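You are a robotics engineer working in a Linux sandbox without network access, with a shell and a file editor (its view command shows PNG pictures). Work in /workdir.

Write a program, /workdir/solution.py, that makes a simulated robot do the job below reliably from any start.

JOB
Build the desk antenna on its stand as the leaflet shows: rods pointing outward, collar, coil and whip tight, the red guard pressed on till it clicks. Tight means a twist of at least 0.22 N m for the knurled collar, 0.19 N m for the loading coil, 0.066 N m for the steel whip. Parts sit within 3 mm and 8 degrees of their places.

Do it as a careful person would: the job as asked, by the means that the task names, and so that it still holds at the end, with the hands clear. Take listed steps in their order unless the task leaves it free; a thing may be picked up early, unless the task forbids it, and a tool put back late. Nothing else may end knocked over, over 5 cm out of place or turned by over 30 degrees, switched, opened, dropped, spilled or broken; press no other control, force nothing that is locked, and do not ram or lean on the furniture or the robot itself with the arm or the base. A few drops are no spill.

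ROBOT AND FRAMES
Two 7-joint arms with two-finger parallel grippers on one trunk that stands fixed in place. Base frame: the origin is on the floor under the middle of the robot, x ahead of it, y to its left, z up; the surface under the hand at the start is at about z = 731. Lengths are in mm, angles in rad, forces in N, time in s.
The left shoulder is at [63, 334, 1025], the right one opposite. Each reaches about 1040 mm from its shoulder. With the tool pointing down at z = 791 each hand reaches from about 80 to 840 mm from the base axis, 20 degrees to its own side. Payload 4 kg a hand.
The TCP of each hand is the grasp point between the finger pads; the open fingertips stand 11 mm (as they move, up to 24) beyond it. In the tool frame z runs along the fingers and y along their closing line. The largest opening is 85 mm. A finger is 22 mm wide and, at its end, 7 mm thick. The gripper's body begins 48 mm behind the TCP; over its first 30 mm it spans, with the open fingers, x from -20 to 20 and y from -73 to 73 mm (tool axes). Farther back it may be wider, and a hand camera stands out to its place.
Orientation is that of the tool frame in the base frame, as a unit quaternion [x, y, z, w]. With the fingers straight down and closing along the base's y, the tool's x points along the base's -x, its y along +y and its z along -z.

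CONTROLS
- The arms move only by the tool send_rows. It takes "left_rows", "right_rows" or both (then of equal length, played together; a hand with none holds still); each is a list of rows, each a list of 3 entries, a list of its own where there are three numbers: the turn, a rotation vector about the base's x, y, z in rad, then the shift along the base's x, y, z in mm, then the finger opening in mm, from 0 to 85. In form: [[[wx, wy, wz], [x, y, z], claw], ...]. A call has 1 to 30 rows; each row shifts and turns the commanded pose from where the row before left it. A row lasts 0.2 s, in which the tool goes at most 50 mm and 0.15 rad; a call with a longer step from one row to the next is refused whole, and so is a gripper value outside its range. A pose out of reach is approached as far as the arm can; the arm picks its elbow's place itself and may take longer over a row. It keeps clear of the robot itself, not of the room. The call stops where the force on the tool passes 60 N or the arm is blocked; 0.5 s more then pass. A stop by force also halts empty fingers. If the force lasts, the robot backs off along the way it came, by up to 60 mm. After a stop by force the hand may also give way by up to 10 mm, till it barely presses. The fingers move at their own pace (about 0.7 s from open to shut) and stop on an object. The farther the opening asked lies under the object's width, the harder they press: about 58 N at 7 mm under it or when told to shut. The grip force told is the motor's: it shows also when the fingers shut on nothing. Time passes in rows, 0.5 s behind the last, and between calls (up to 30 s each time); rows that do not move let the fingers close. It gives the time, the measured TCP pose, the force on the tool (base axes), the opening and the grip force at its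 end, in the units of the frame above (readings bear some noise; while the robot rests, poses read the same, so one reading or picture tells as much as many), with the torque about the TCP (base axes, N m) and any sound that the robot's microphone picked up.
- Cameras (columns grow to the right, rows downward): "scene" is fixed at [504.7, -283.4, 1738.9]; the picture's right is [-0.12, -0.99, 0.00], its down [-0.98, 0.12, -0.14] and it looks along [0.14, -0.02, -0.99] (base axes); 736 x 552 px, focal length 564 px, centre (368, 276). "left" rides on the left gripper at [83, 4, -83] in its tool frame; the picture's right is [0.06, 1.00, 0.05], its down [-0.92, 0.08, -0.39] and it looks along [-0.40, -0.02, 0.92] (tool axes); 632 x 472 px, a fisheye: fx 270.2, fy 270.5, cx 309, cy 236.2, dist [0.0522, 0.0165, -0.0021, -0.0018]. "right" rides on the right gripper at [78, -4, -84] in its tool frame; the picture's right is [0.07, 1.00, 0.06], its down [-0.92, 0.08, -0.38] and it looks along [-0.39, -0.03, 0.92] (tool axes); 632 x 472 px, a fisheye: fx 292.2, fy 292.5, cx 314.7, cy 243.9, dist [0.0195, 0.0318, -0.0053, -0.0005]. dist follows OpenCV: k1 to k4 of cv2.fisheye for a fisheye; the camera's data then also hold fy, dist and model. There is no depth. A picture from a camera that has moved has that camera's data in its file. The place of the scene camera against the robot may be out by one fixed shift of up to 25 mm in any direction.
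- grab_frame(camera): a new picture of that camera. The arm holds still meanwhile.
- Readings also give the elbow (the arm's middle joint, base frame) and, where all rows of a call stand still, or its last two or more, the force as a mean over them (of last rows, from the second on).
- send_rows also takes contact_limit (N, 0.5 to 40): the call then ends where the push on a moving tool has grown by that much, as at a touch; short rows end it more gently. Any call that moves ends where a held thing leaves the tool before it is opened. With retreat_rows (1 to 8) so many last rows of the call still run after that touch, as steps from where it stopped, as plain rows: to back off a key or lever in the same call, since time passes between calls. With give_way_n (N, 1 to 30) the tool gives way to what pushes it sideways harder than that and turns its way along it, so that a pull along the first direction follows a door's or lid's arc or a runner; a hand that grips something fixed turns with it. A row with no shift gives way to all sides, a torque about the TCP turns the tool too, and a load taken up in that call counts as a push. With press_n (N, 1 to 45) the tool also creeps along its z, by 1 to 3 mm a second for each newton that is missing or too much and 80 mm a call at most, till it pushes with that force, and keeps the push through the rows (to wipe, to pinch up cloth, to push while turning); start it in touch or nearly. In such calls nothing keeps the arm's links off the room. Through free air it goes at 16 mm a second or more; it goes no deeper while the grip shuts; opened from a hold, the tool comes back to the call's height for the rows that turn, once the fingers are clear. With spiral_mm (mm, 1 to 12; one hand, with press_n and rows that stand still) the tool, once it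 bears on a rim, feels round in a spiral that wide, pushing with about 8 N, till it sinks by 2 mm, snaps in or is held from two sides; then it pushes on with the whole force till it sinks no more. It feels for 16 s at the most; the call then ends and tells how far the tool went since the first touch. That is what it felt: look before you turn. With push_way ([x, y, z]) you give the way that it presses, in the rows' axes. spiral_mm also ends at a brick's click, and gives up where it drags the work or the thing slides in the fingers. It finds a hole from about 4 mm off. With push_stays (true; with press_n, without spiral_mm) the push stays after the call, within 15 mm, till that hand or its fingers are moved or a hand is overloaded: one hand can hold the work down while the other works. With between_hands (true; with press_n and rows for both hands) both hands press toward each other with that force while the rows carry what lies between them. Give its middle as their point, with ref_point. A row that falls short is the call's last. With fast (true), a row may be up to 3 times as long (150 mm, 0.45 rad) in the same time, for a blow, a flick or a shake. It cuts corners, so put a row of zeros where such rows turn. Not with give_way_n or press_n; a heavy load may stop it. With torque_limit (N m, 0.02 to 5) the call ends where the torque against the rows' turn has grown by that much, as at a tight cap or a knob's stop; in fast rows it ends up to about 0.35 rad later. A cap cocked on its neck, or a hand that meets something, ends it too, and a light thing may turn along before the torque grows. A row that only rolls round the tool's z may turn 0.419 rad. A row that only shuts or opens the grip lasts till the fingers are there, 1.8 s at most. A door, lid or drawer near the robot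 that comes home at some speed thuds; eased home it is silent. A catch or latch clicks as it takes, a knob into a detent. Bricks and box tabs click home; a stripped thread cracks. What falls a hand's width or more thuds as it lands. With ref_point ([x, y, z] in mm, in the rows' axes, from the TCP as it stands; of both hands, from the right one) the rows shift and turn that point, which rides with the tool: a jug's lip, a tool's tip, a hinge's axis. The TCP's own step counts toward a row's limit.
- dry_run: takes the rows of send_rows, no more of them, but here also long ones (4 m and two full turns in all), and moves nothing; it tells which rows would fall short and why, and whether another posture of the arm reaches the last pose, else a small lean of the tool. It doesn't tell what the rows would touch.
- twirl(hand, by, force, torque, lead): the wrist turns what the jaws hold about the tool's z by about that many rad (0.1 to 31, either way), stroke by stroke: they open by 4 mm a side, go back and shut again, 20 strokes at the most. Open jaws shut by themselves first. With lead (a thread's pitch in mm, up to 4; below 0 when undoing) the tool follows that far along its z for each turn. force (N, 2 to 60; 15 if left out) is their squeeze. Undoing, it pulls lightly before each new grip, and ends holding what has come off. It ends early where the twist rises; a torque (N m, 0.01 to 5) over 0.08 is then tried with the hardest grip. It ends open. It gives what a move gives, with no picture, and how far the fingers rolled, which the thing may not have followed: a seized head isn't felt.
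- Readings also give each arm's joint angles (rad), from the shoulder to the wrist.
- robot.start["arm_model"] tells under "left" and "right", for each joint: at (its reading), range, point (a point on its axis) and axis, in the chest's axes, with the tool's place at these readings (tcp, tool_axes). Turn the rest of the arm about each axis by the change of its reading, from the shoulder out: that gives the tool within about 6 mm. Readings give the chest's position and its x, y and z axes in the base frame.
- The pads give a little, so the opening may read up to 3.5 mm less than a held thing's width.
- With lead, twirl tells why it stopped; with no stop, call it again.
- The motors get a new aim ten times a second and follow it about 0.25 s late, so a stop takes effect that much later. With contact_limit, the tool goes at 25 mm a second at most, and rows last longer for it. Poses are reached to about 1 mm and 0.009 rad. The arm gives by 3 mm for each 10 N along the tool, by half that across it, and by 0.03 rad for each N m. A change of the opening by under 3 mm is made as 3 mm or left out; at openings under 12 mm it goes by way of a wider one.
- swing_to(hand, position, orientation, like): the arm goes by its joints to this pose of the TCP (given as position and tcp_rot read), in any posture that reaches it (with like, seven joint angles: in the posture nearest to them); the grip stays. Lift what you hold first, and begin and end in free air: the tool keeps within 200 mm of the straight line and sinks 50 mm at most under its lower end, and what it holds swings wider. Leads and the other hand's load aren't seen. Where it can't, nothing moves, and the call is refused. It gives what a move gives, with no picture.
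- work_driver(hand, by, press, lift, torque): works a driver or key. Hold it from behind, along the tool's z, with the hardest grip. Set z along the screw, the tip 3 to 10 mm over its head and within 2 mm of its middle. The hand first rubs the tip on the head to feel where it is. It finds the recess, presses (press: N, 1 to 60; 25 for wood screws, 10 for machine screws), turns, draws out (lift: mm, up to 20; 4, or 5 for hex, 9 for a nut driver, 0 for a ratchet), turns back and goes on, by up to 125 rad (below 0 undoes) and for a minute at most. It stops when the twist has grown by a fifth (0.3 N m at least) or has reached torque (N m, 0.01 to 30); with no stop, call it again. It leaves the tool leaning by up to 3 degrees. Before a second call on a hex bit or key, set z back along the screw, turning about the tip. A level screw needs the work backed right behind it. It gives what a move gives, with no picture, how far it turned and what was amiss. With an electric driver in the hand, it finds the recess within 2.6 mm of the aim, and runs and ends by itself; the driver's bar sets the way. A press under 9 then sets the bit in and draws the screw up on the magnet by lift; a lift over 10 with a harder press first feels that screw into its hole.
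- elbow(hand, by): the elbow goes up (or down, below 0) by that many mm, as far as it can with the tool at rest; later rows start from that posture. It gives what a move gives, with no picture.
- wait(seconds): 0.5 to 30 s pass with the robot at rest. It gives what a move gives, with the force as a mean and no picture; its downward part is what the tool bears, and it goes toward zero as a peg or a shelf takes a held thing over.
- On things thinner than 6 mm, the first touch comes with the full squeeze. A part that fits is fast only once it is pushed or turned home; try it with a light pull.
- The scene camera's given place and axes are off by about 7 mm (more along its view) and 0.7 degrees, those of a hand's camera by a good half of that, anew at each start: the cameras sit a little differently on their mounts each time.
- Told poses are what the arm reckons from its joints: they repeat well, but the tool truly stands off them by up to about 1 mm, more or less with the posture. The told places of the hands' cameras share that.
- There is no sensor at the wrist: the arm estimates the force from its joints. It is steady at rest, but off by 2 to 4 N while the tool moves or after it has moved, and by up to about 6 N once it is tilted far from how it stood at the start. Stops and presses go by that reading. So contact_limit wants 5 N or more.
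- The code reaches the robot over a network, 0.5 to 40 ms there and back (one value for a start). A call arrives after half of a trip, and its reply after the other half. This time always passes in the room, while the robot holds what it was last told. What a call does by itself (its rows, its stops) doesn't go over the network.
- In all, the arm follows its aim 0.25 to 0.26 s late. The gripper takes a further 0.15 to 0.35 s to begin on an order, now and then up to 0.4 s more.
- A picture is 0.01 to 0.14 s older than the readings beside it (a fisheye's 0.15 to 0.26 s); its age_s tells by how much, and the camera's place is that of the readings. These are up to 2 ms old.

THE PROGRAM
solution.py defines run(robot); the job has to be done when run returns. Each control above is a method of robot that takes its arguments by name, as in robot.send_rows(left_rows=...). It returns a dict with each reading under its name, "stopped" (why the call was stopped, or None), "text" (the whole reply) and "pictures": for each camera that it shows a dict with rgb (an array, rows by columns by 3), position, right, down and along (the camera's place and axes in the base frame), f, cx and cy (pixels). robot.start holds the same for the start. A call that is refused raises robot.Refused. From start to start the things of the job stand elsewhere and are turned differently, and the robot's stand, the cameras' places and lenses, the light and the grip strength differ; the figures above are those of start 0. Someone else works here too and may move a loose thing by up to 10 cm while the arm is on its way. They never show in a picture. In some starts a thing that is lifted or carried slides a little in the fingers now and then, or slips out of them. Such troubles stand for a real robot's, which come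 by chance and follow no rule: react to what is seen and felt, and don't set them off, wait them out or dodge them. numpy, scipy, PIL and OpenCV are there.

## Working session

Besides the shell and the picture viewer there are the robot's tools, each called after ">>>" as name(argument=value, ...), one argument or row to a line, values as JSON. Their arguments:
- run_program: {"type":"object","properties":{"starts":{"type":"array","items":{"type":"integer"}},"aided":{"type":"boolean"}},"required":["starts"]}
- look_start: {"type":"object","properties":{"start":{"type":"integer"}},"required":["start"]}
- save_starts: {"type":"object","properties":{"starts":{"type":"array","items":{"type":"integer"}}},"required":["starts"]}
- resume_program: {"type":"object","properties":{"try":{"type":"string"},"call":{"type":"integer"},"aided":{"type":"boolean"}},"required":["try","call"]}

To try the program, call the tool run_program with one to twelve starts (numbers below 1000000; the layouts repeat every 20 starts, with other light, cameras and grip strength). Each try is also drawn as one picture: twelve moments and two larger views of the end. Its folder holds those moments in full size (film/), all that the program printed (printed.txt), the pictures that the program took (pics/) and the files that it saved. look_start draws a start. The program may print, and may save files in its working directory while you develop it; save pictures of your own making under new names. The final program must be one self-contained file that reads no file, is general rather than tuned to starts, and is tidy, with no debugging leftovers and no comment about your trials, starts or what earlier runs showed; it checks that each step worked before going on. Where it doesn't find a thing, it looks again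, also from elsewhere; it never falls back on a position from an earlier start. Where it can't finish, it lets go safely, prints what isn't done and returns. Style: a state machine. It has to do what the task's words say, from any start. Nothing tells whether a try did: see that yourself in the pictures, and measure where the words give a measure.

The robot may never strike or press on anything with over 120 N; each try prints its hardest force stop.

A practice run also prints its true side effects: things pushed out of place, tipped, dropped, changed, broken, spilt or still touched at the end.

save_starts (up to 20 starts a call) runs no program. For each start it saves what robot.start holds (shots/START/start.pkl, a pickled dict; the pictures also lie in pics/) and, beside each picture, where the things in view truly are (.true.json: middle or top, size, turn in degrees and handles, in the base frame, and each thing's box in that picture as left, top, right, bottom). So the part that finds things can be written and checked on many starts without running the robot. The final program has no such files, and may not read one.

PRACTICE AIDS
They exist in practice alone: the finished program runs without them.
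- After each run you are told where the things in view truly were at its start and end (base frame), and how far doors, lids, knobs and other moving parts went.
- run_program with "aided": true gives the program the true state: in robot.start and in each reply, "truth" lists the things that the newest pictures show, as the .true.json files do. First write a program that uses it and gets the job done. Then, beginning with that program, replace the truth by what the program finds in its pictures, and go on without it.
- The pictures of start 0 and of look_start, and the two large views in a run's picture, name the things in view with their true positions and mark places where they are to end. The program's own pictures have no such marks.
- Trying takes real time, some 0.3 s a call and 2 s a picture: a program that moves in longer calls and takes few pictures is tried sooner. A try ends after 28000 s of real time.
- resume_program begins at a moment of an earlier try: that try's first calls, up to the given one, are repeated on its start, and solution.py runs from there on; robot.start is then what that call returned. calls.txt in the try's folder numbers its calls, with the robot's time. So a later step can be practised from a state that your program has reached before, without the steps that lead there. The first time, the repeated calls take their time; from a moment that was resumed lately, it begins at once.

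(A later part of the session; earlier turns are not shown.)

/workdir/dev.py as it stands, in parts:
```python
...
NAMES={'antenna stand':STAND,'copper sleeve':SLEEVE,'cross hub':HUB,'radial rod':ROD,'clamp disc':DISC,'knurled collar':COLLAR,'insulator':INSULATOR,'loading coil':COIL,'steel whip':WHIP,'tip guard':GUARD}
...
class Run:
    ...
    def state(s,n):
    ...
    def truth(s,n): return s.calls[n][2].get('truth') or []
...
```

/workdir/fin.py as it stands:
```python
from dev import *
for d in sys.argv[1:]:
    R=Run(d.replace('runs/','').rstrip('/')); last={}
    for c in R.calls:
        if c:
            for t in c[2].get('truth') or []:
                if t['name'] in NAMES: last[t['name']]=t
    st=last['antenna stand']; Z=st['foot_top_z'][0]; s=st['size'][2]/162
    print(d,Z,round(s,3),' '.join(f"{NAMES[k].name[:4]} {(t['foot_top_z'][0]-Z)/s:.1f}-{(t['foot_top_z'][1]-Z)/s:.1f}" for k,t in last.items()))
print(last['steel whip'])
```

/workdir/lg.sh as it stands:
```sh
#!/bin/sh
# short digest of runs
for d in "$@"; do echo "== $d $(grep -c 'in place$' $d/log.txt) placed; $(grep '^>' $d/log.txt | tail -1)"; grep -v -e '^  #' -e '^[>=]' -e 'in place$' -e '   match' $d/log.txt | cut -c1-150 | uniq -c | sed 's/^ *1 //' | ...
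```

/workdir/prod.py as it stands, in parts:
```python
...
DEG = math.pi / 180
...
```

```bash
cd /workdir && ./lg.sh runs/022*; grep -e '^= tighten' -e '^= choose' -e '^= settle_pose' -e '^= search' -e look_alike  runs/022_start3/log.txt | cut -c1-130; grep 'whip holder' runs/022_start3/log.txt | awk '{printf $NF" "}'; grep -e '^= screw' runs/022_start3/log.txt | awk '{print $3,$5,$(NF-1)}' | tr '\n' ';'; python3 fin.py runs/022_start3 | head -1; grep -B4 -A1 "'snap'" runs/022_start3/log.txt | sed -e 's/q \[[^]]*\]//' -e 's/  */ /g' | cut -c1-190
```

```text
== runs/022_start3 3 placed; > withdraw guard call 925 cpu 61 wall 1053
! UNFLIP right 451 [1.004, 0.33, 0.808, 1.227, 2.902, -1.677, -1.302]
! -> [-0.494, 0.026, -0.274, 1.765, -0.415, 0.436, 0.511]
! SLID whip call 618 [ -11.4 -106.3 -238.6] t90
! INJECTED DROP whip call 619 height 203
whip, carry: the part slipped out of the fingers
! SLID whip call 672 [-60.2   4.  -48.5] t90
whip, carry: the part slipped out of the fingers
! SLID guard call 861 [ -16.4    0.6 -289.1] t87
! INJECTED DROP guard call 862 height 206
guard, carry: the part slipped out of the fingers
The antenna is built.
= choose coil [ 444.5 -132.3  743.6] mount=True cost 0.0 lean 0>0 open+16
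= tighten RELEASE n 10 twist 0.23 last3 0.18 sd 0.088 grip 30 coil[0.7 1.  0.2] y126 t0 stan[1.1 0.5 0.4] y166 t0
= choose whip [ 768.9 -567.   749.3] mount=True cost 2.0 lean 15>15 open+16
= settle_pose whip 0.32 [ 656.4 -442.   751.2] [10. -0.  0.]
= search [ 656.4 -442.   751.2] up [10. -0.  0.] whip[1.2 0.1 0.2] y172 t90
= choose whip [ 656.4 -442.   751.2] mount=False cost 5.1 lean 20>20 open+16
= choose whip [ 437.2 -524.   751.2] mount=True cost 5.2 lean 55>35 open+16
= settle_pose whip 0.36 [ 369.8 -452.   751.2] [10. -0.  0.]
= search [ 369.8 -452.   751.2] up [10. -0.  0.] whip[0.5 0.  0.2] y170 t90
= choose whip [ 369.8 -452.   751.2] mount=True cost 4.6 lean 55>35 open+16
= tighten RELEASE n 5 twist 0.17 last3 0.31 sd 0.183 grip 30 whip[ 0.8 -0.2  2.1] y-153 t0 stan[1.2 0.2 0.4] y166 t0
= choose guard [ 498.6 -241.6  750.5] mount=True cost 7.7 lean 0>90 open+16
= settle_pose guard 0.62 [ 490.2 -243.   750.3] [10. -0.  0.]
= search [ 490.2 -243.   750.3] up [10. -0.  0.] guar[0.6 0.4 0.3] y-88 t87
= choose guard [ 490.2 -243.   750.3] mount=True cost 15.4 lean 0>90 open+16
= choose None
0.31 0.04 0.04 0.03 0.02 0.0 0.0 0.0 0.0 0.0 0.0 0.0 0.0 0.0 0.0 0.0 0.0 0.0 0.0 0.0 -0.05 0.64 y-179;-0.08 1.28 y-179;0.12 1.92 y-179;0.00 2.56 y-179;-0.06 3.20 y-179;-0.04 3.84 y-179;0.20 4.28 y169;-0.08 0.20 y166;-0.00 0.39 y166;0.03 0.59 y166;0.18 0.78 y166;0.22 0.97 y166;0.05 1.17 y166;-0.06 1.36 y166;0.26 1.56 y166;0.12 1.76 y166;0.20 1.95 y166;-0.04 2.15 y166;0.19 2.34 y166;0.32 2.53 y166;runs/022_start3 743.0 0.951 stan 0.0-162.0 slee 22.1-74.7 hub 76.8-94.7 rod 81.0-107.3 disc 106.2-121.0 insu 134.6-152.5 coll 119.9-134.6 coil 152.5-204.1 whip 195.7-288.2 guar 278.8-296.6
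 # 911 1448.5 3 [ 664.5 -249.5 1050.7] F [-1.2 0.1 11.6] T 0.11 w 0.0 20 
 # 912 1449.6 3 [ 664.4 -249.6 1050.6] F [-1.3 0.2 14.3] T 0.05 w 0.0 19 
 # 913 1450.7 3 [ 664.1 -249.7 1050.6] F [-0.4 -0.4 16.8] T 0.04 w 0.0 20 
 # 914 1451.9 3 [ 663.8 -249.8 1050.4] F [-0.3 -0.2 20.2] T 0.07 w 0.0 20 
 # 915 1453.0 3 [ 664. -249.6 1049.2] F [-0.5 -0.7 21.3] T 0.04 w 0.0 19 {'heard': 'snap'} 
 # 916 1453.7 1 contact=40 [ 663.8 -249.6 1049.3] F [ 1.2 -0.7 14.9] T 0.02 w 0.0 19 
```

```bash
cd /workdir && grep -n -e '^> tighten' -e '^> release' -e '^= steady' -e '^= stroke' runs/022_start3/log.txt | cut -c1-150; cat > t24.py <<'E'
from dev import *
R=Run(sys.argv[1]); a0,a1=map(int,sys.argv[2:4]); B=R.state(a0); nm={v:k for k,v in NAMES.items()}[B.part.kind]
for n in range(a0,a1):
    name,k,a=R.calls[n]
    if name!='send_rows' or 'right_rows' not in k: continue
    T={t['name']:t for t in R.truth(n)}; m=a['right_wrist_torque'][2]+np.cross(np.array(a['right_position'])-B.target.p,a['right_ft_force'])[2]/1000
    print(n,f"d{sum(r[0][2] for r in k['right_rows'])/DEG:.0f} m{m:.2f} w{a['right_grip_width']} g{a['right_grip_force']:.0f}",'F',*np.round(a['right_ft_force']).astype(int),'L',*np.round(a['left_ft_force']).astype(int),*[f"{int(T[x]['yaw'])}" for x in (nm,'antenna stand') if x in T])
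E
python3 t24.py 022_start3 545 594
```

```text
24:= stroke [180. -50.]
40:= stroke [180. -50.]
41:= steady 33 [635.1 199.2 784.1] z[ 4.5  7.5 -4.8] x[ 8.6 -2.1  4.7] F[ 4.9  3.1 21.3] q[0.616, 1.114, 0.03, 1.532, -2.473, 0.648, 1.766]
138:> tighten coil call 554 cpu 8 wall 263
186:> release coil call 593 cpu 11 wall 337
223:= stroke [150. -40.]
299:= stroke [60.  0.]
340:= stroke [60.  0.]
365:= stroke [ 60. -10.]
366:= steady 33 [648.8 195.3 783.7] z[ 1.9  8.6 -4.6] x[8.9 0.5 4.6] F[ 3.2  4.6 21.2] q[0.302, 1.239, -0.298, 1.257, -1.59, 0.597, 1.396]
493:> tighten whip call 808 cpu 46 wall 866
526:> release whip call 835 cpu 49 wall 919
610:> release guard call 901 cpu 60 wall 1015
545 d-8 m-0.09 w24.8 g18 F 2 -2 0 L 6 -4 28 -119 -179
546 d-8 m-0.02 w24.8 g18 F 2 -2 1 L 6 -4 28 -127 -179
547 d-8 m-0.02 w24.8 g18 F 0 -2 2 L 6 -4 28 -135 -180
548 d-8 m-0.01 w24.5 g18 F -3 -3 2 L 6 -4 28 -140 178
549 d-8 m-0.10 w24.5 g17 F -3 0 3 L 6 -4 28 -146 174
550 d-8 m-0.22 w24.5 g18 F 1 0 2 L 5 -3 29 -154 169
551 d-8 m-0.09 w24.5 g18 F 1 -2 2 L 6 -3 28 -162 169
552 d-8 m-0.05 w24.5 g18 F 0 -2 1 L 6 -3 29 -170 169
553 d-8 m-0.03 w24.5 g18 F 2 -2 -1 L 6 -3 29 -178 169
554 d0 m-0.19 w32.5 g0 F 1 2 -1 L 6 -3 28 -178 169
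555 d0 m-0.17 w32.5 g0 F 0 2 -1 L 6 -3 28 -178 169
556 d6 m-0.14 w32.5 g0 F 0 0 0 L 6 -3 28 -178 169
557 d6 m-0.20 w32.5 g0 F 0 -1 0 L 6 -3 28 -178 169
558 d6 m-0.19 w32.5 g0 F -1 0 0 L 6 -3 28 -178 169
559 d6 m-0.29 w32.5 g0 F -1 1 -1 L 6 -3 28 -178 169
560 d6 m-0.15 w32.5 g0 F -1 1 0 L 6 -3 28 -178 169
561 d6 m-0.27 w32.5 g0 F -1 1 -1 L 6 -3 28 -178 169
562 d6 m-0.22 w32.5 g0 F -1 0 -1 L 6 -3 28 -178 169
564 d0 m-0.19 w32.5 g0 F -2 0 -1 L 6 -3 28 -178 169
565 d0 m-0.23 w24.8 g30 F -1 -2 -1 L 6 -3 28 -178 169
566 d-6 m-0.08 w24.8 g30 F 0 -2 -1 L 6 -3 29 177 169
567 d-6 m-0.10 w24.8 g30 F 0 -2 0 L 6 -3 28 171 169
568 d-6 m-0.00 w24.8 g30 F 0 -2 0 L 6 -3 28 165 169
570 d-6 m0.02 w24.8 g30 F 0 -2 -1 L 5 -3 29 160 169
572 d-6 m-0.08 w24.8 g30 F 1 -2 -1 L 6 -3 28 154 169
573 d-6 m0.04 w24.8 g30 F 1 -3 -1 L 5 -3 29 148 169
575 d-6 m0.26 w24.8 g30 F 0 -2 -1 L 6 -3 28 143 168
577 d0 m-0.18 w32.5 g0 F 0 1 0 L 6 -3 29 142 168
578 d6 m-0.26 w32.5 g0 F 0 3 -2 L 6 -3 29 142 168
579 d6 m-0.38 w32.5 g0 F -1 1 0 L 6 -3 29 142 168
580 d6 m-0.29 w32.5 g0 F 0 0 -2 L 6 -3 29 142 168
581 d6 m-0.30 w32.5 g0 F 0 0 -1 L 6 -3 28 142 168
582 d6 m-0.27 w32.5 g0 F 1 2 -1 L 5 -3 29 142 168
583 d6 m-0.30 w32.5 g0 F 1 2 -1 L 6 -3 28 142 168
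584 d6 m-0.17 w32.5 g0 F 0 1 0 L 6 -3 28 142 168
586 d-0 m-0.24 w32.5 g0 F 0 1 0 L 6 -3 28 142 168
587 d0 m-0.32 w24.8 g30 F 0 -2 0 L 5 -3 28 142 168
588 d-6 m-0.07 w24.8 g30 F 0 -2 1 L 5 -3 29 137 168
589 d-6 m-0.12 w24.8 g29 F -2 0 0 L 5 -3 28 132 166
590 d-6 m0.03 w24.8 g30 F -2 0 -1 L 6 -3 28 126 166
592 d0 m-0.28 w32.5 g0 F -1 0 -1 L 5 -3 28 126 166
593 d-43 m-0.24 w32.5 g0 F 0 1 -1 L 6 -3 28 126 166
```

```bash
cd /workdir && wc -l src/* && ls runs | tail -20
```

```text
    85 src/a_head.py
   128 src/b_shapes.py
    60 src/c_kit.py
   292 src/d_sight.py
   210 src/e_find.py
   223 src/f_arm.py
   261 src/g_room.py
   135 src/h_plan.py
   806 src/i_job.py
  2200 total
013_start9
014_start1
014_start10
014_start2
014_start3
014_start4
014_start5
014_start7
014_start9
016_start7
017_start7
018_start7
019_start3
019_start4
019_start9
020_start3
020_start4
020_start7
021_start3
022_start3
```

```bash
cd /workdir && cat src/i_job.py | sed -n 1,520p
```

```text
# ---------------------------------------------------------------- the job

@dataclass(frozen=True)
class Step:
    """A step of the leaflet. Heights are those of the part's foot over the table, at the nominal size."""
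    kind: Kind
    ledges: tuple           # where it may catch on its way down; the first is the top of what takes it
    seat: float
    travel: float = 0.0     # how far above its seat it may stop before it is screwed or pressed
    pitch: float = 0.0
    turns: float = 0.0
    tight: float = 0.0      # the least twist in N m


STEPS = [
    Step(SLEEVE, (162, 92, 76), 22),
    Step(HUB, (162, 92), 76),
    *[Step(ROD, (94,), 80)] * 4,
    Step(DISC, (162, 132), 106),
    Step(COLLAR, (162, 132), 120, travel=10.5, pitch=1.5, turns=6.7, tight=0.22),
    Step(INSULATOR, (162,), 134),
    Step(COIL, (162,), 152, travel=7.5, pitch=1.0, turns=5.1, tight=0.19),
    Step(WHIP, (203,), 196, travel=5.0, pitch=0.8, turns=3.6, tight=0.066),
    Step(GUARD, (288,), 278, travel=4.0),
]
SURVEY = [(430, -720, 0), (450, -400, 0), (450, -60, 0), (640, 0, 23), (640, -270, 23), (640, -530, 23), (620, -780, 23)]
SEEN = 0.22                 # the least match of a thing that is really there
SPARE_TURNS = 6             # how much longer than it should a part is screwed at the most
DRAGGED = 6 * DEG           # a turn of the held stand that only a tight part can bring about
TRIES = 10                  # how often one step may go wrong

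State = Enum('State', 'SURVEY CALIBRATE FIND CHOOSE PICK SET_DOWN CARRY INSERT STEADY SCREW TIGHTEN RELEASE PRESS CHECK '
                      'RECOVER SEARCH WITHDRAW DONE')


class Gauge:
    """Measures a twist. The torque reading has a new error after each move, so it takes many readings."""
    SCATTER = 0.11

    def __init__(self):
        self.idle, self.loaded = [], []

    def twist(self, count):
        """The mean twist in the last so many readings, and its standard error."""
        return np.mean(self.loaded[-count:]) - np.mean(self.idle), self.SCATTER * math.sqrt(1 / count + 1 / len(self.idle))

    def proves(self, least):
        return any(twist - 3.3 * error > least for twist, error in map(self.twist, range(1, len(self.loaded) + 1)))


class Builder:
    """The state machine. Each state is the method of its name, which returns the next state."""

    def __init__(self, robot):
        self.bench = Bench()
        self.arm, self.room = Arm(robot, self.bench, 'right'), Room(self.bench)
        self.helper = Helper(Arm(robot, self.bench, 'left'), self.room)
        self.views = []
        self.stand, self.loose, self.mounted = None, [], []
        self.at_first = []          # the parts as they lay at the beginning
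        self.part = self.plan = None
        self.hold = None            # the tool in the frame of the part, while it is in the hand
        self.looks_held = None      # the part in the tool's frame as the camera has it
        self.mounting = False       # whether the part goes to the stand, or to a better place on the table
        self.target = None
        self.arc = (0.0, 0.0)       # the angles between which the hand swings while it screws
        self.above = 0.0            # how far the part still has to be screwed down
        self.turns, self.gauge = 0.0, Gauge()
        self.unsure = []            # lying parts whose ends have not been told apart yet
        self.put_aside = []
        self.shunned = []           # holds that failed in this step
        self.troubles, self.failed = 0, None

    @property
    def step(self):
        return STEPS[min(len(self.mounted), len(STEPS) - 1)]

    @property
    def scale(self):
        return self.bench.scale

    def run(self, state=State.SURVEY, last=(State.DONE,)):
        while state not in last:
            try:
                state = getattr(self, state.name.lower())()
            except (Trouble, self.arm.robot.Refused) as trouble:
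                self.troubles, self.failed = self.troubles + 1, state
                print(f'{self.step.kind.name}, {state.name.lower()}: {trouble}')
                if self.troubles > TRIES:
                    raise CannotFinish(str(trouble))
                if self.part and state is not State.WITHDRAW:
                    state = State.RECOVER

    def give_up(self):
        """Puts down what is in the hand and takes the hand away."""
        self.troubles = TRIES - 3
        with contextlib.suppress(CannotFinish):
            if self.part:
                self.run(State.RECOVER, (State.CHOOSE, State.SEARCH))
            if self.stand:
                self.run(State.WITHDRAW)

    # ------------------------------------------------------------ moving and looking

    def travel(self, goal, opening=SHUT):
        """Takes the hand, with what it holds, to a pose."""
        load = np.zeros((0, 4))
        if self.hold:
            points = self.hold.inverse()(self.part.kind.shape.hull * self.scale)
            points = points[np.unique(np.round(points / 7), axis=0, return_index=True)[1]]
            load = np.column_stack([points, np.ones(len(points))])
        move(self.arm, goal, opening, self.room.obstacles(self.hold and self.part), load)

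    def look_at(self, point, distance, side=EZ):
        """A picture of a point from about that far off on one side of it."""
        camera, ray = np.array([80.0, 0, -84]), unit(np.array([-0.2, 0, 1]))
        leans = [np.zeros(3), *(angle * DEG * level(way * DEG) for angle in (12, 25, 40) for way in range(0, 360, 45))]
        axes = [hand(spin * DEG, lean) for spin in range(0, 360, 30) for lean in leans]
        tools = [Pose(point - R @ (camera + ray * distance * far), R) for far in (1, 1.3, 1.7, 2.4) for R in axes]
        costs = strain(tools) + [25 * angle_between(-tool.R @ ray, side) ** 2 - 4 * -tool.R[2, 2]
                                 + 8 * length(tool(camera) - point) / distance
                                 + 0.5 * length(tool.R - self.arm.tool.R) for tool in tools]
        order = np.argsort(costs)[:400]
        gaps = self.room.obstacles().clearance([tools[i] for i in order], (25, OPEN), airborne=True)
        costs = costs[order] + excess(gaps, 29, 10)
        for i in np.argsort(costs)[:24:8]:
            if np.isfinite(costs[i]):
                with contextlib.suppress(NoWay):
                    self.travel(tools[order[i]], SHUT if self.hold else OPEN)
                    return self.arm.look()
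        raise NoWay('no free place to look from')

    def look_round(self, point, distance, slant, ways):
        """Pictures of a point from some ways round it, in degrees from its far side."""
        for way in ways:
            with contextlib.suppress(NoWay):
                yield self.look_at(point, distance, unit(EZ + slant * level(bearing(point - SHOULDER) + way * DEG)))

    def nominal(self, height):
        return self.bench.table + height * self.scale

    # ------------------------------------------------------------ getting to know the bench

    def survey(self):
        self.helper.park()
        for back in (0, 60):
            for x, y, lean in SURVEY:
                self.travel(Pose(np.array([x - back, y + back, 1000.0]), hand(0, -lean * DEG * EY)), OPEN)
                self.views.append(self.arm.look())
            found = find_stand(self.views)
            if found:
                self.stand = found
                self.room.things = [found]
                return State.CALIBRATE
        raise CannotFinish('the stand was not found')

    def calibrate(self):
        """Looks at the stand with the hand spun and leant, which shows how the camera is mounted."""
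        outward = bearing(self.stand.pose.p - SHOULDER)
        above = self.stand.pose.p + (162 * self.scale + 50) * EZ - 20 * level(outward)
        for spin, lean, way in ((-110, 0, 0), (-90, 27, 180), (-30, 0, 0), (0, 30, -90), (50, 0, 0), (90, 27, 0), (150, 0, 0)):
            axes = [hand(outward + spin * DEG, share * lean * DEG * level(outward + way * DEG)) for share in (1, 0.6, -1, 0)]
            tools = [within_reach(Pose(above - 120 * R[:, 2] * [1, 1, 0], R), 690) for R in axes]
            with contextlib.suppress(NoWay):
                self.travel(tools[np.isfinite(strain(tools)).argmax()])
                self.views.append(self.arm.look())
        calibrate(self.bench, [self.stand], self.views, (12, 9, 6, 4, 3))
        square_up(self.stand, self.views)
        if match(self.stand, self.views) < SEEN:
            raise CannotFinish('the camera could not be calibrated on the stand')
        return State.FIND

    def vacant(self, points):
        """Which points lie on the bench and not on a known thing."""
        free = within_bench(points[:, 0], points[:, 1])
        for thing in self.room.things:
            free &= np.linalg.norm((points - middle_of(thing, self.bench))[:, :2], axis=1) > thing.kind.size + 3
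        return free

    def find(self):
        wanted = [HUB, SLEEVE, COLLAR, ROD, ROD, ROD, ROD, COIL, GUARD, FULL_HOLDER, DISC, INSULATOR]
        views, self.room.things = self.views, [self.stand]
        for again in (False, True):
            if again and wanted:
                self.room.carve(self.views)
                views = list(self.sweep(np.array([550, -400, self.bench.table]), 650))
            for kind in dict.fromkeys(wanted):
                ups = rests(kind) if again else [EX] if kind in (COIL, GUARD) else [EZ]
                found = detect(kind, views, ups, self.vacant, 3 + wanted.count(kind))
                kit = np.mean([thing.pose.p for thing in self.room.things], 0)
                found = [(score - length(thing.pose.p - kit) ** 2 / 1e6 * (kind is INSULATOR), thing)
                         for score, thing in found if score > SEEN + 0.08 * (kind.colour == 'pale')]
                for _, thing in sorted(found, key=lambda pair: -pair[0])[:wanted.count(kind)]:
                    wanted.remove(kind)
                    self.room.things.append(thing)
        self.unsure = [thing for thing in self.room.things if thing.kind in (COIL, GUARD)]
        calibrate(self.bench, [thing for thing in self.room.things if thing not in self.unsure], self.views, (4, 3, 2, 1.5))
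        square_up(self.stand, self.views)
        for holder in [thing for thing in self.room.things if thing.kind is FULL_HOLDER]:
            holder.kind = HOLDER
            self.room.things.append(Thing(WHIP, holder.pose.shifted(WHIP_IN_HOLDER.p * self.scale)))
        self.loose = [thing for thing in self.room.things if thing.kind in GRIPS]
        self.at_first = [copy.copy(thing) for thing in self.loose]
        self.room.carve(self.views)
        return State.CHOOSE

    def sweep(self, around, radius):
        """Pictures of the bench within some distance of a point, the nearest first."""
        points = [np.array([x, y, self.bench.table]) for x in (380, 580, 780) for y in range(-900, 200, 200)]
        points = [point for point in points if length(point - around) < radius]
        while points:
            around = points.pop(int(np.argmin([length(point - around) for point in points])))
            with contextlib.suppress(NoWay):
                yield self.look_at(around, 260)

    def tell_ends(self, thing):
        """A close look shows which end of a lying part is its top."""
        self.part = thing
        view = self.look_at(middle_of(thing, self.bench), 135)
        views = [view.without(self.in_front(thing, view))]
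        orient(thing, views, ON_TABLE)
        if match(thing, views) < SEEN:
            raise Trouble(f'the {thing.kind.name} is no longer where it was')
        self.unsure.remove(thing)

    # ------------------------------------------------------------ choosing the next move

    def sockets(self, hub):
        return [hub * Pose((socket + 4 * EZ) * self.scale, turn(bearing(socket) * EZ)) for socket in SOCKETS]

    def seats(self, step):
        """The poses in which a part is in its place."""
        if step.kind is ROD:
            return [pose for pose in self.sockets(self.mounted[1].pose)
                    if all(length(pose.p - rod.pose.p) > 10 for rod in self.mounted[2:])]
        count = step.kind.folds or 24
        return [self.stand.pose * Pose(step.seat * self.scale * EZ, turn(2 * math.pi * i / count * EZ)) for i in range(count)]

    def seat_like(self, pose):
        return min(self.seats(self.step), key=lambda seat: length(seat.R - pose.R))

    def rise(self, step):
        """How far the hand goes straight up from a mounted part."""
        return self.scale * max(step.ledges[0] - step.seat, step.kind.shape.high[2] - max(GRIPS[step.kind][0].floor, 0)) + 12

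    def plan_mounting(self, thing):
        return best_plan(thing, self.seats(self.step), self.rise(self.step), True, self.room.obstacles(thing),
                         self.scale, self.shunned)

    def places(self, thing, up, count=5):
        """Poses of a part in some roomy places, with its side 'up' on top."""
        poses = [resting(thing.kind, up, yaw * DEG, self.bench) for yaw in range(0, 360, 15)]
        return [pose.shifted(spot - pose.R @ thing.kind.shape.middle * [1, 1, 0])
                for spot in self.room.free_spots(thing, self.stand, count) for pose in poses]

    def plan_putting(self, thing, targets, obstacles):
        """A plan to put a part down. A rod that is hard to reach may be taken with the hand leaning sideways."""
        for roll in (0, -20, 20)[:3 if thing.kind is ROD else 1] if targets else ():
            tipped = Pose(abs(roll) / 10 * thing.pose.R[2]).turned(turn(roll * DEG * EX), 15 * EZ)
            plan = best_plan(thing, targets, HOVER, False, obstacles, self.scale, self.shunned, tipped)
            if plan:
                return replace(plan, cost=plan.cost + 0.2 * abs(roll))
        return None

    def plan_moving(self, thing, also=()):
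        """A plan to stand a part upright in a roomy place, or else to lay it there so that it can be stood up."""
        obstacles, upright = self.room.obstacles(thing, also=also), self.places(thing, EZ)
        plan = self.plan_putting(thing, upright, obstacles)
        if plan or thing.pose.R[2, 2] > 0.9:
            return plan
        plan = self.plan_putting(thing, self.places(thing, EX), obstacles)
        if plan and thing.kind is self.step.kind:
            lying = self.places(thing, EX, 2)[::2]
            sequels = [self.plan_putting(Thing(thing.kind, pose), upright, obstacles) for pose in lying]
            least = min([np.inf, *(sequel.cost for sequel in sequels if sequel)])
            handy = [pose for pose, sequel in zip(lying, sequels) if sequel and sequel.cost < least + 6]
            plan = self.plan_putting(thing, handy, obstacles) or plan
        return plan and replace(plan, cost=plan.cost + 3)

    def hemmed_in(self):
        """The loose parts that would be hard to get at once the hub and its rods are on."""
        hub = self.seats(STEPS[1])[0]
        antenna = [Thing(HUB, hub), *(Thing(ROD, pose) for pose in self.sockets(hub))]
        for thing in self.loose:
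            near = length(middle_of(thing, self.bench) - self.stand.pose.p) < 230
            if near and thing not in self.put_aside and thing.kind not in (SLEEVE, HUB):
                now, then = self.plan_moving(thing), self.plan_moving(thing, antenna)
                if now and (not then or then.cost > now.cost + 3):
                    yield thing

    def candidates(self, wanted):
        """Groups of parts of which one should be taken next, the most pressing first."""
        if not self.mounted:
            yield from ([thing] for thing in self.hemmed_in())
        yield wanted
        for thing in sorted(self.loose, key=lambda thing: length(thing.pose.p - wanted[0].pose.p)):
            if thing not in wanted + self.put_aside and length(thing.pose.p - wanted[0].pose.p) < 150:
                yield [thing]

    def choose(self):
        if len(self.mounted) == len(STEPS):
            return State.WITHDRAW
        while self.unsure:
            self.tell_ends(self.unsure[0])
        kind = self.step.kind
        wanted = [thing for thing in self.loose if thing.kind is kind]
        if not wanted:
            self.part = Thing(kind, Pose(np.array([550, -400, self.bench.table])))
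            return State.SEARCH
        for group in self.candidates(wanted):
            options = []
            for thing in group:
                plan = self.plan_mounting(thing) if thing.kind is kind else None
                options += [(plan.cost, True, thing, plan)] if plan else []
            for thing in group if min([np.inf, *(option[0] for option in options)]) > 10 else ():
                plan = self.plan_moving(thing)
                options += [(plan.cost + 9 + 20 * self.put_aside.count(thing), False, thing, plan)] if plan else []
            if options:
                _, self.mounting, self.part, self.plan = min(options, key=lambda option: option[0])
                return State.PICK
        self.part = wanted[0]
        raise Trouble(f'no way to take hold of the {kind.name}')

    # ------------------------------------------------------------ taking and putting

    def held_pose(self):
        return self.arm.tool * self.hold.inverse()

    def in_front(self, thing, view):
        """The known things that are nearer to the camera than this one."""
        def distance(other):
            return length(middle_of(other, self.bench) - view.camera.p)
        return [other for other in self.room.things if other.kind not in (STAND, HOLDER) and distance(other) < distance(thing)]

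    def pick(self):
        arm, part, plan = self.arm, self.part, self.plan
        self.travel((part.pose * plan.tipped * plan.hold).shifted(HOVER * EZ), plan.opening)
        view = arm.look()
        views = [view.without(self.in_front(part, view))]
        seen = fit(Thing(part.kind, part.pose), views, ON_TABLE, (5, 3, 2, 1.5))
        if match(seen, views, 0.2) < 0.7 * SEEN or length(seen.pose.p - part.pose.p) > 4:
            raise Trouble(f'the {part.kind.name} is no longer where it was')
        part.pose = seen.pose
        grasp = part.pose * plan.tipped * plan.hold
        self.shunned.append(plan.hold)
        arm.settle(grasp.shifted(HOVER * EZ), 1.0)
        for _ in range(2):
            if not arm.follow(straight(arm.tool, grasp, 5), contact_limit=8):
                break
        if length(grasp.p - arm.tool.p) > 3:
            raise Trouble('the hand met something on its way down')
        arm.settle(grasp, 0.5)
        arm.take(plan.width)
        self.hold = centred((part.pose * plan.tipped).inverse() * arm.tool, plan.hold)
        self.note_hold(arm.look())
        self.shunned.pop()
        if self.mounting and self.over_seat():
            return State.INSERT
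        self.lift()
        if part.kind is WHIP and self.holder_hangs():
            raise Trouble('the holder hangs on the whip')
        return State.CARRY if self.mounting else State.SET_DOWN

    def holder_hangs(self):
        """Whether the whip has lifted its holder along."""
        view, whip = self.arm.look(), Thing(WHIP, self.held_pose())
        stays, *hangs = (match(Thing(HOLDER, pose * Pose(-WHIP_IN_HOLDER.p * self.scale)), [view.without([whip])], 0.1)
                         for pose in (self.part.pose, *(whip.pose.shifted(-sag * EZ) for sag in (0, 2, 4, 6))))
        return max(hangs) > max(stays, (0.6 + 0.2 * self.troubles) * SEEN)

    def over_seat(self):
        """Whether the part has come to lie right on its way into its place."""
        part = self.part.pose
        self.target = self.seat_like(part)
        return length((self.target.p - part.p)[:2]) < 3 and length(self.target.R - part.R) < 0.2

    def lift(self):
        """Lifts the part straight up; gently and clear of the post if it is on the stand."""
        part = self.held_pose()
        if length((part.p - self.stand.pose.p)[:2]) > 35:
            self.arm.shift(HOVER * EZ, 12)
            return
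        goal = self.arm.tool.shifted(max(self.nominal(self.step.ledges[0]) + 12 - part.p[2], 5) * EZ)
        if all(self.arm.follow(straight(self.arm.tool, goal, 5), contact_limit=9) for _ in range(2)):
            raise Trouble('the part does not come off the stand')

    def note_hold(self, view):
        """Notes how the part looks in the hand right after it was taken."""
        across = unit(np.cross(view.tool.R[:, 1], view.tool(20 * EZ) - view.camera.p))
        seen = fit(Thing(self.part.kind, self.held_pose()), [view], np.array([[*across, 0, 0, 0]]), FINE)
        self.looks_held = view.tool.inverse() * seen.pose

    def update_hold(self, view):
        """Follows a part that has plainly slid down or tilted between the pads."""
        tool, kind = view.tool, self.part.kind
        if kind in (ROD, WHIP):         # these show too few edges
            return
        closing, pads, was = tool.R[:, 1], tool((fingertip(view.opening) - 8) * EZ), tool * self.looks_held
        down = unit(np.cross(closing, np.cross(closing, EZ)))
        freedoms = np.array([[*down, 0, 0, 0], [0, 0, 0, *closing]])

        def merit(thing):
            return match(thing, [view], 0.1)

        options = [Thing(kind, was.shifted(slide * down).turned(turn(tilt * DEG * closing), pads))
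                   for slide in range(0, 13, 2) for tilt in range(-8, 9, 4)]
        best = max((fit(one, [view], freedoms, FINE, pads) for one in sorted(options, key=merit)[-4:]), key=merit)
        change = best.pose * was.inverse()
        if (change(pads) - pads) @ down > 2.2 and merit(best) > 1.25 * merit(Thing(kind, was)) + 0.05:
            self.hold = (change * self.held_pose()).inverse() * tool
            self.looks_held = tool.inverse() * best.pose

    def lower(self, goal, ledges):
        """Goes straight down till the part touches something, slowly where a touch is to be expected."""
        path, drop = [self.arm.tool], self.arm.tool.p[2] - self.held_pose().p[2]
        while path[-1].p[2] - drop > goal - 2.5:
            foot = path[-1].p[2] - drop
            path.append(path[-1].shifted(-EZ * (1.2 if any(-6 < foot - z < 7 for z in (*ledges, goal)) else 5)))
        if len(path) > 1:
            self.arm.follow(path[1:], contact_limit=7)
        return self.held_pose().p[2] - goal

    def let_go(self, spare, rise):
        self.part.pose, self.hold = self.held_pose(), None
        self.arm.grip(self.plan.width + spare)
        self.arm.rise(rise)

    def best_place(self, targets, rise):
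        options = placings(self.hold, targets, rise, self.plan.width + 8, self.room.obstacles(self.part))
        options = options or placings(self.plan.hold, targets, rise, self.plan.width + 8, self.room.obstacles(self.part))
        if not options:
            raise Trouble('no room to put the part')
        return options[0][1]

    def set_down(self):
        target = self.best_place(self.plan.targets, HOVER)
        self.travel((target * self.hold).shifted(30 * EZ))
        self.update_hold(self.arm.look())
        self.arm.settle((target * self.hold).shifted(22 * EZ), 0.6)
        if self.lower(target.p[2], [target.p[2] + 5]) > 2:
            self.lower(target.p[2], ())
        self.let_go(16, HOVER)
        self.part.pose = target.shifted((self.part.pose.p - target.p) * [1, 1, 0])
        self.put_aside.append(self.part)
        if self.put_aside.count(self.part) > TRIES:
            raise CannotFinish(f'no good hold on the {self.part.kind.name}')
        return State.CHOOSE

    # ------------------------------------------------------------ mounting

    def locate_stand(self, view):
        """Brings the stand and what is on it to where a picture shows them. Tells whether it does."""
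        things = [self.stand, *self.mounted]
        held = [Thing(self.part.kind, self.held_pose() if self.hold else self.part.pose)]
        sights = [[view.without(things[i + 1:] + held)] for i in range(len(things))]
        before = [thing.pose for thing in things]
        rods = [(thing, views) for thing, views in zip(things, sights) if thing.kind is ROD]
        if self.helper.way_back:
            spin = max((turn(yaw * DEG * EZ) for yaw in np.arange(-42, 7, 1.5)), key=lambda spin: 0.5 * np.trace(spin) + sum(
                match(Thing(ROD, rod.pose.turned(spin, before[0].p)), views, 0.2) for rod, views in rods))
            for thing in things:
                thing.pose = thing.pose.turned(spin, before[0].p)
        fit_together(things, sights, ON_TABLE[:2 + (len(things) > 2)], (5, 3, 2, 1.5), self.stand.pose.p)
        seen = max(match(thing, views, 0.05) for thing, views in zip(things, sights))
        if seen < 0.6 * SEEN or length(self.stand.pose.p - before[0].p) > 8:
            for thing, pose in zip(things, before):
                thing.pose = pose
            return False
        return True

    def seek_stand(self):
        """Looks for the stand from farther off, when it is not where it was."""
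        things, was = [self.stand, *self.mounted], self.stand.pose.p
        self.arm.rise(60)
        held = [Thing(self.part.kind, self.hold.inverse())] if self.hold else []
        views = [view.without([Thing(thing.kind, view.tool * thing.pose) for thing in held])
                 for view in self.look_round(was, 430, 0.3, (110, -110))] or [self.arm.look()]
        for score, found in detect(STAND, views, [EZ], lambda points: np.linalg.norm(points - was, axis=1) < 160)[:1]:
            if score > 0.7 * SEEN:
                options = [[Thing(thing.kind, thing.pose.turned(turn(yaw * DEG * EZ), was).shifted(found.pose.p - was))
                            for thing in things] for yaw in range(0, 360, 3)]
                best = max(options, key=lambda option: sum(match(thing, views) for thing in option[2:7] or option[:1]))
                for thing, seen in zip(things, best):
                    thing.pose = seen.pose
                return
        raise Trouble('the stand is no longer where it was')

    def stroke(self, tool, axis, rise):
        """From which angle to which the hand can swing easily about the post."""
        angles = np.arange(-18, 19) * 10 * DEG
        tools = [tool.turned(turn(angle * EZ), axis) for angle in angles]
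        costs = column_costs(tools, rise, self.plan.width + 10, self.room.obstacles(self.part))
        costs += [100 * (abs(spin_of(other) - spin_of(tool) - angle) > 1) for other, angle in zip(tools, angles)]
        first = last = 18
        while last - first < 23:
            below, above = (costs[i] if 0 <= i < len(costs) else np.inf for i in (first - 1, last + 1))
            if min(below, above) > min(costs[18], 5) + 3 and last - first >= 4:
                break
            first, last = (first - 1, last) if below < above else (first, last + 1)
        return angles[last], angles[first]

    def carry(self):
        arm, step = self.arm, self.step
        target = self.best_place(self.seats(step), self.rise(step))
        back = self.stroke(target * self.hold, target.p, self.rise(step))[0] if step.pitch else 0.0

        def hover():
            return (target.turned(turn(back * EZ), target.p) * self.hold).shifted(((step.ledges[0] - step.seat) * self.scale + 10) * EZ)

        for again in (False, True):
            self.travel(hover())
            view = arm.look()
            self.update_hold(view)
            if self.locate_stand(view) or again:
                break
            self.seek_stand()
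            target = self.best_place(self.seats(step), self.rise(step))
        self.target = target = self.seat_like(target)
        arm.settle(hover())
```

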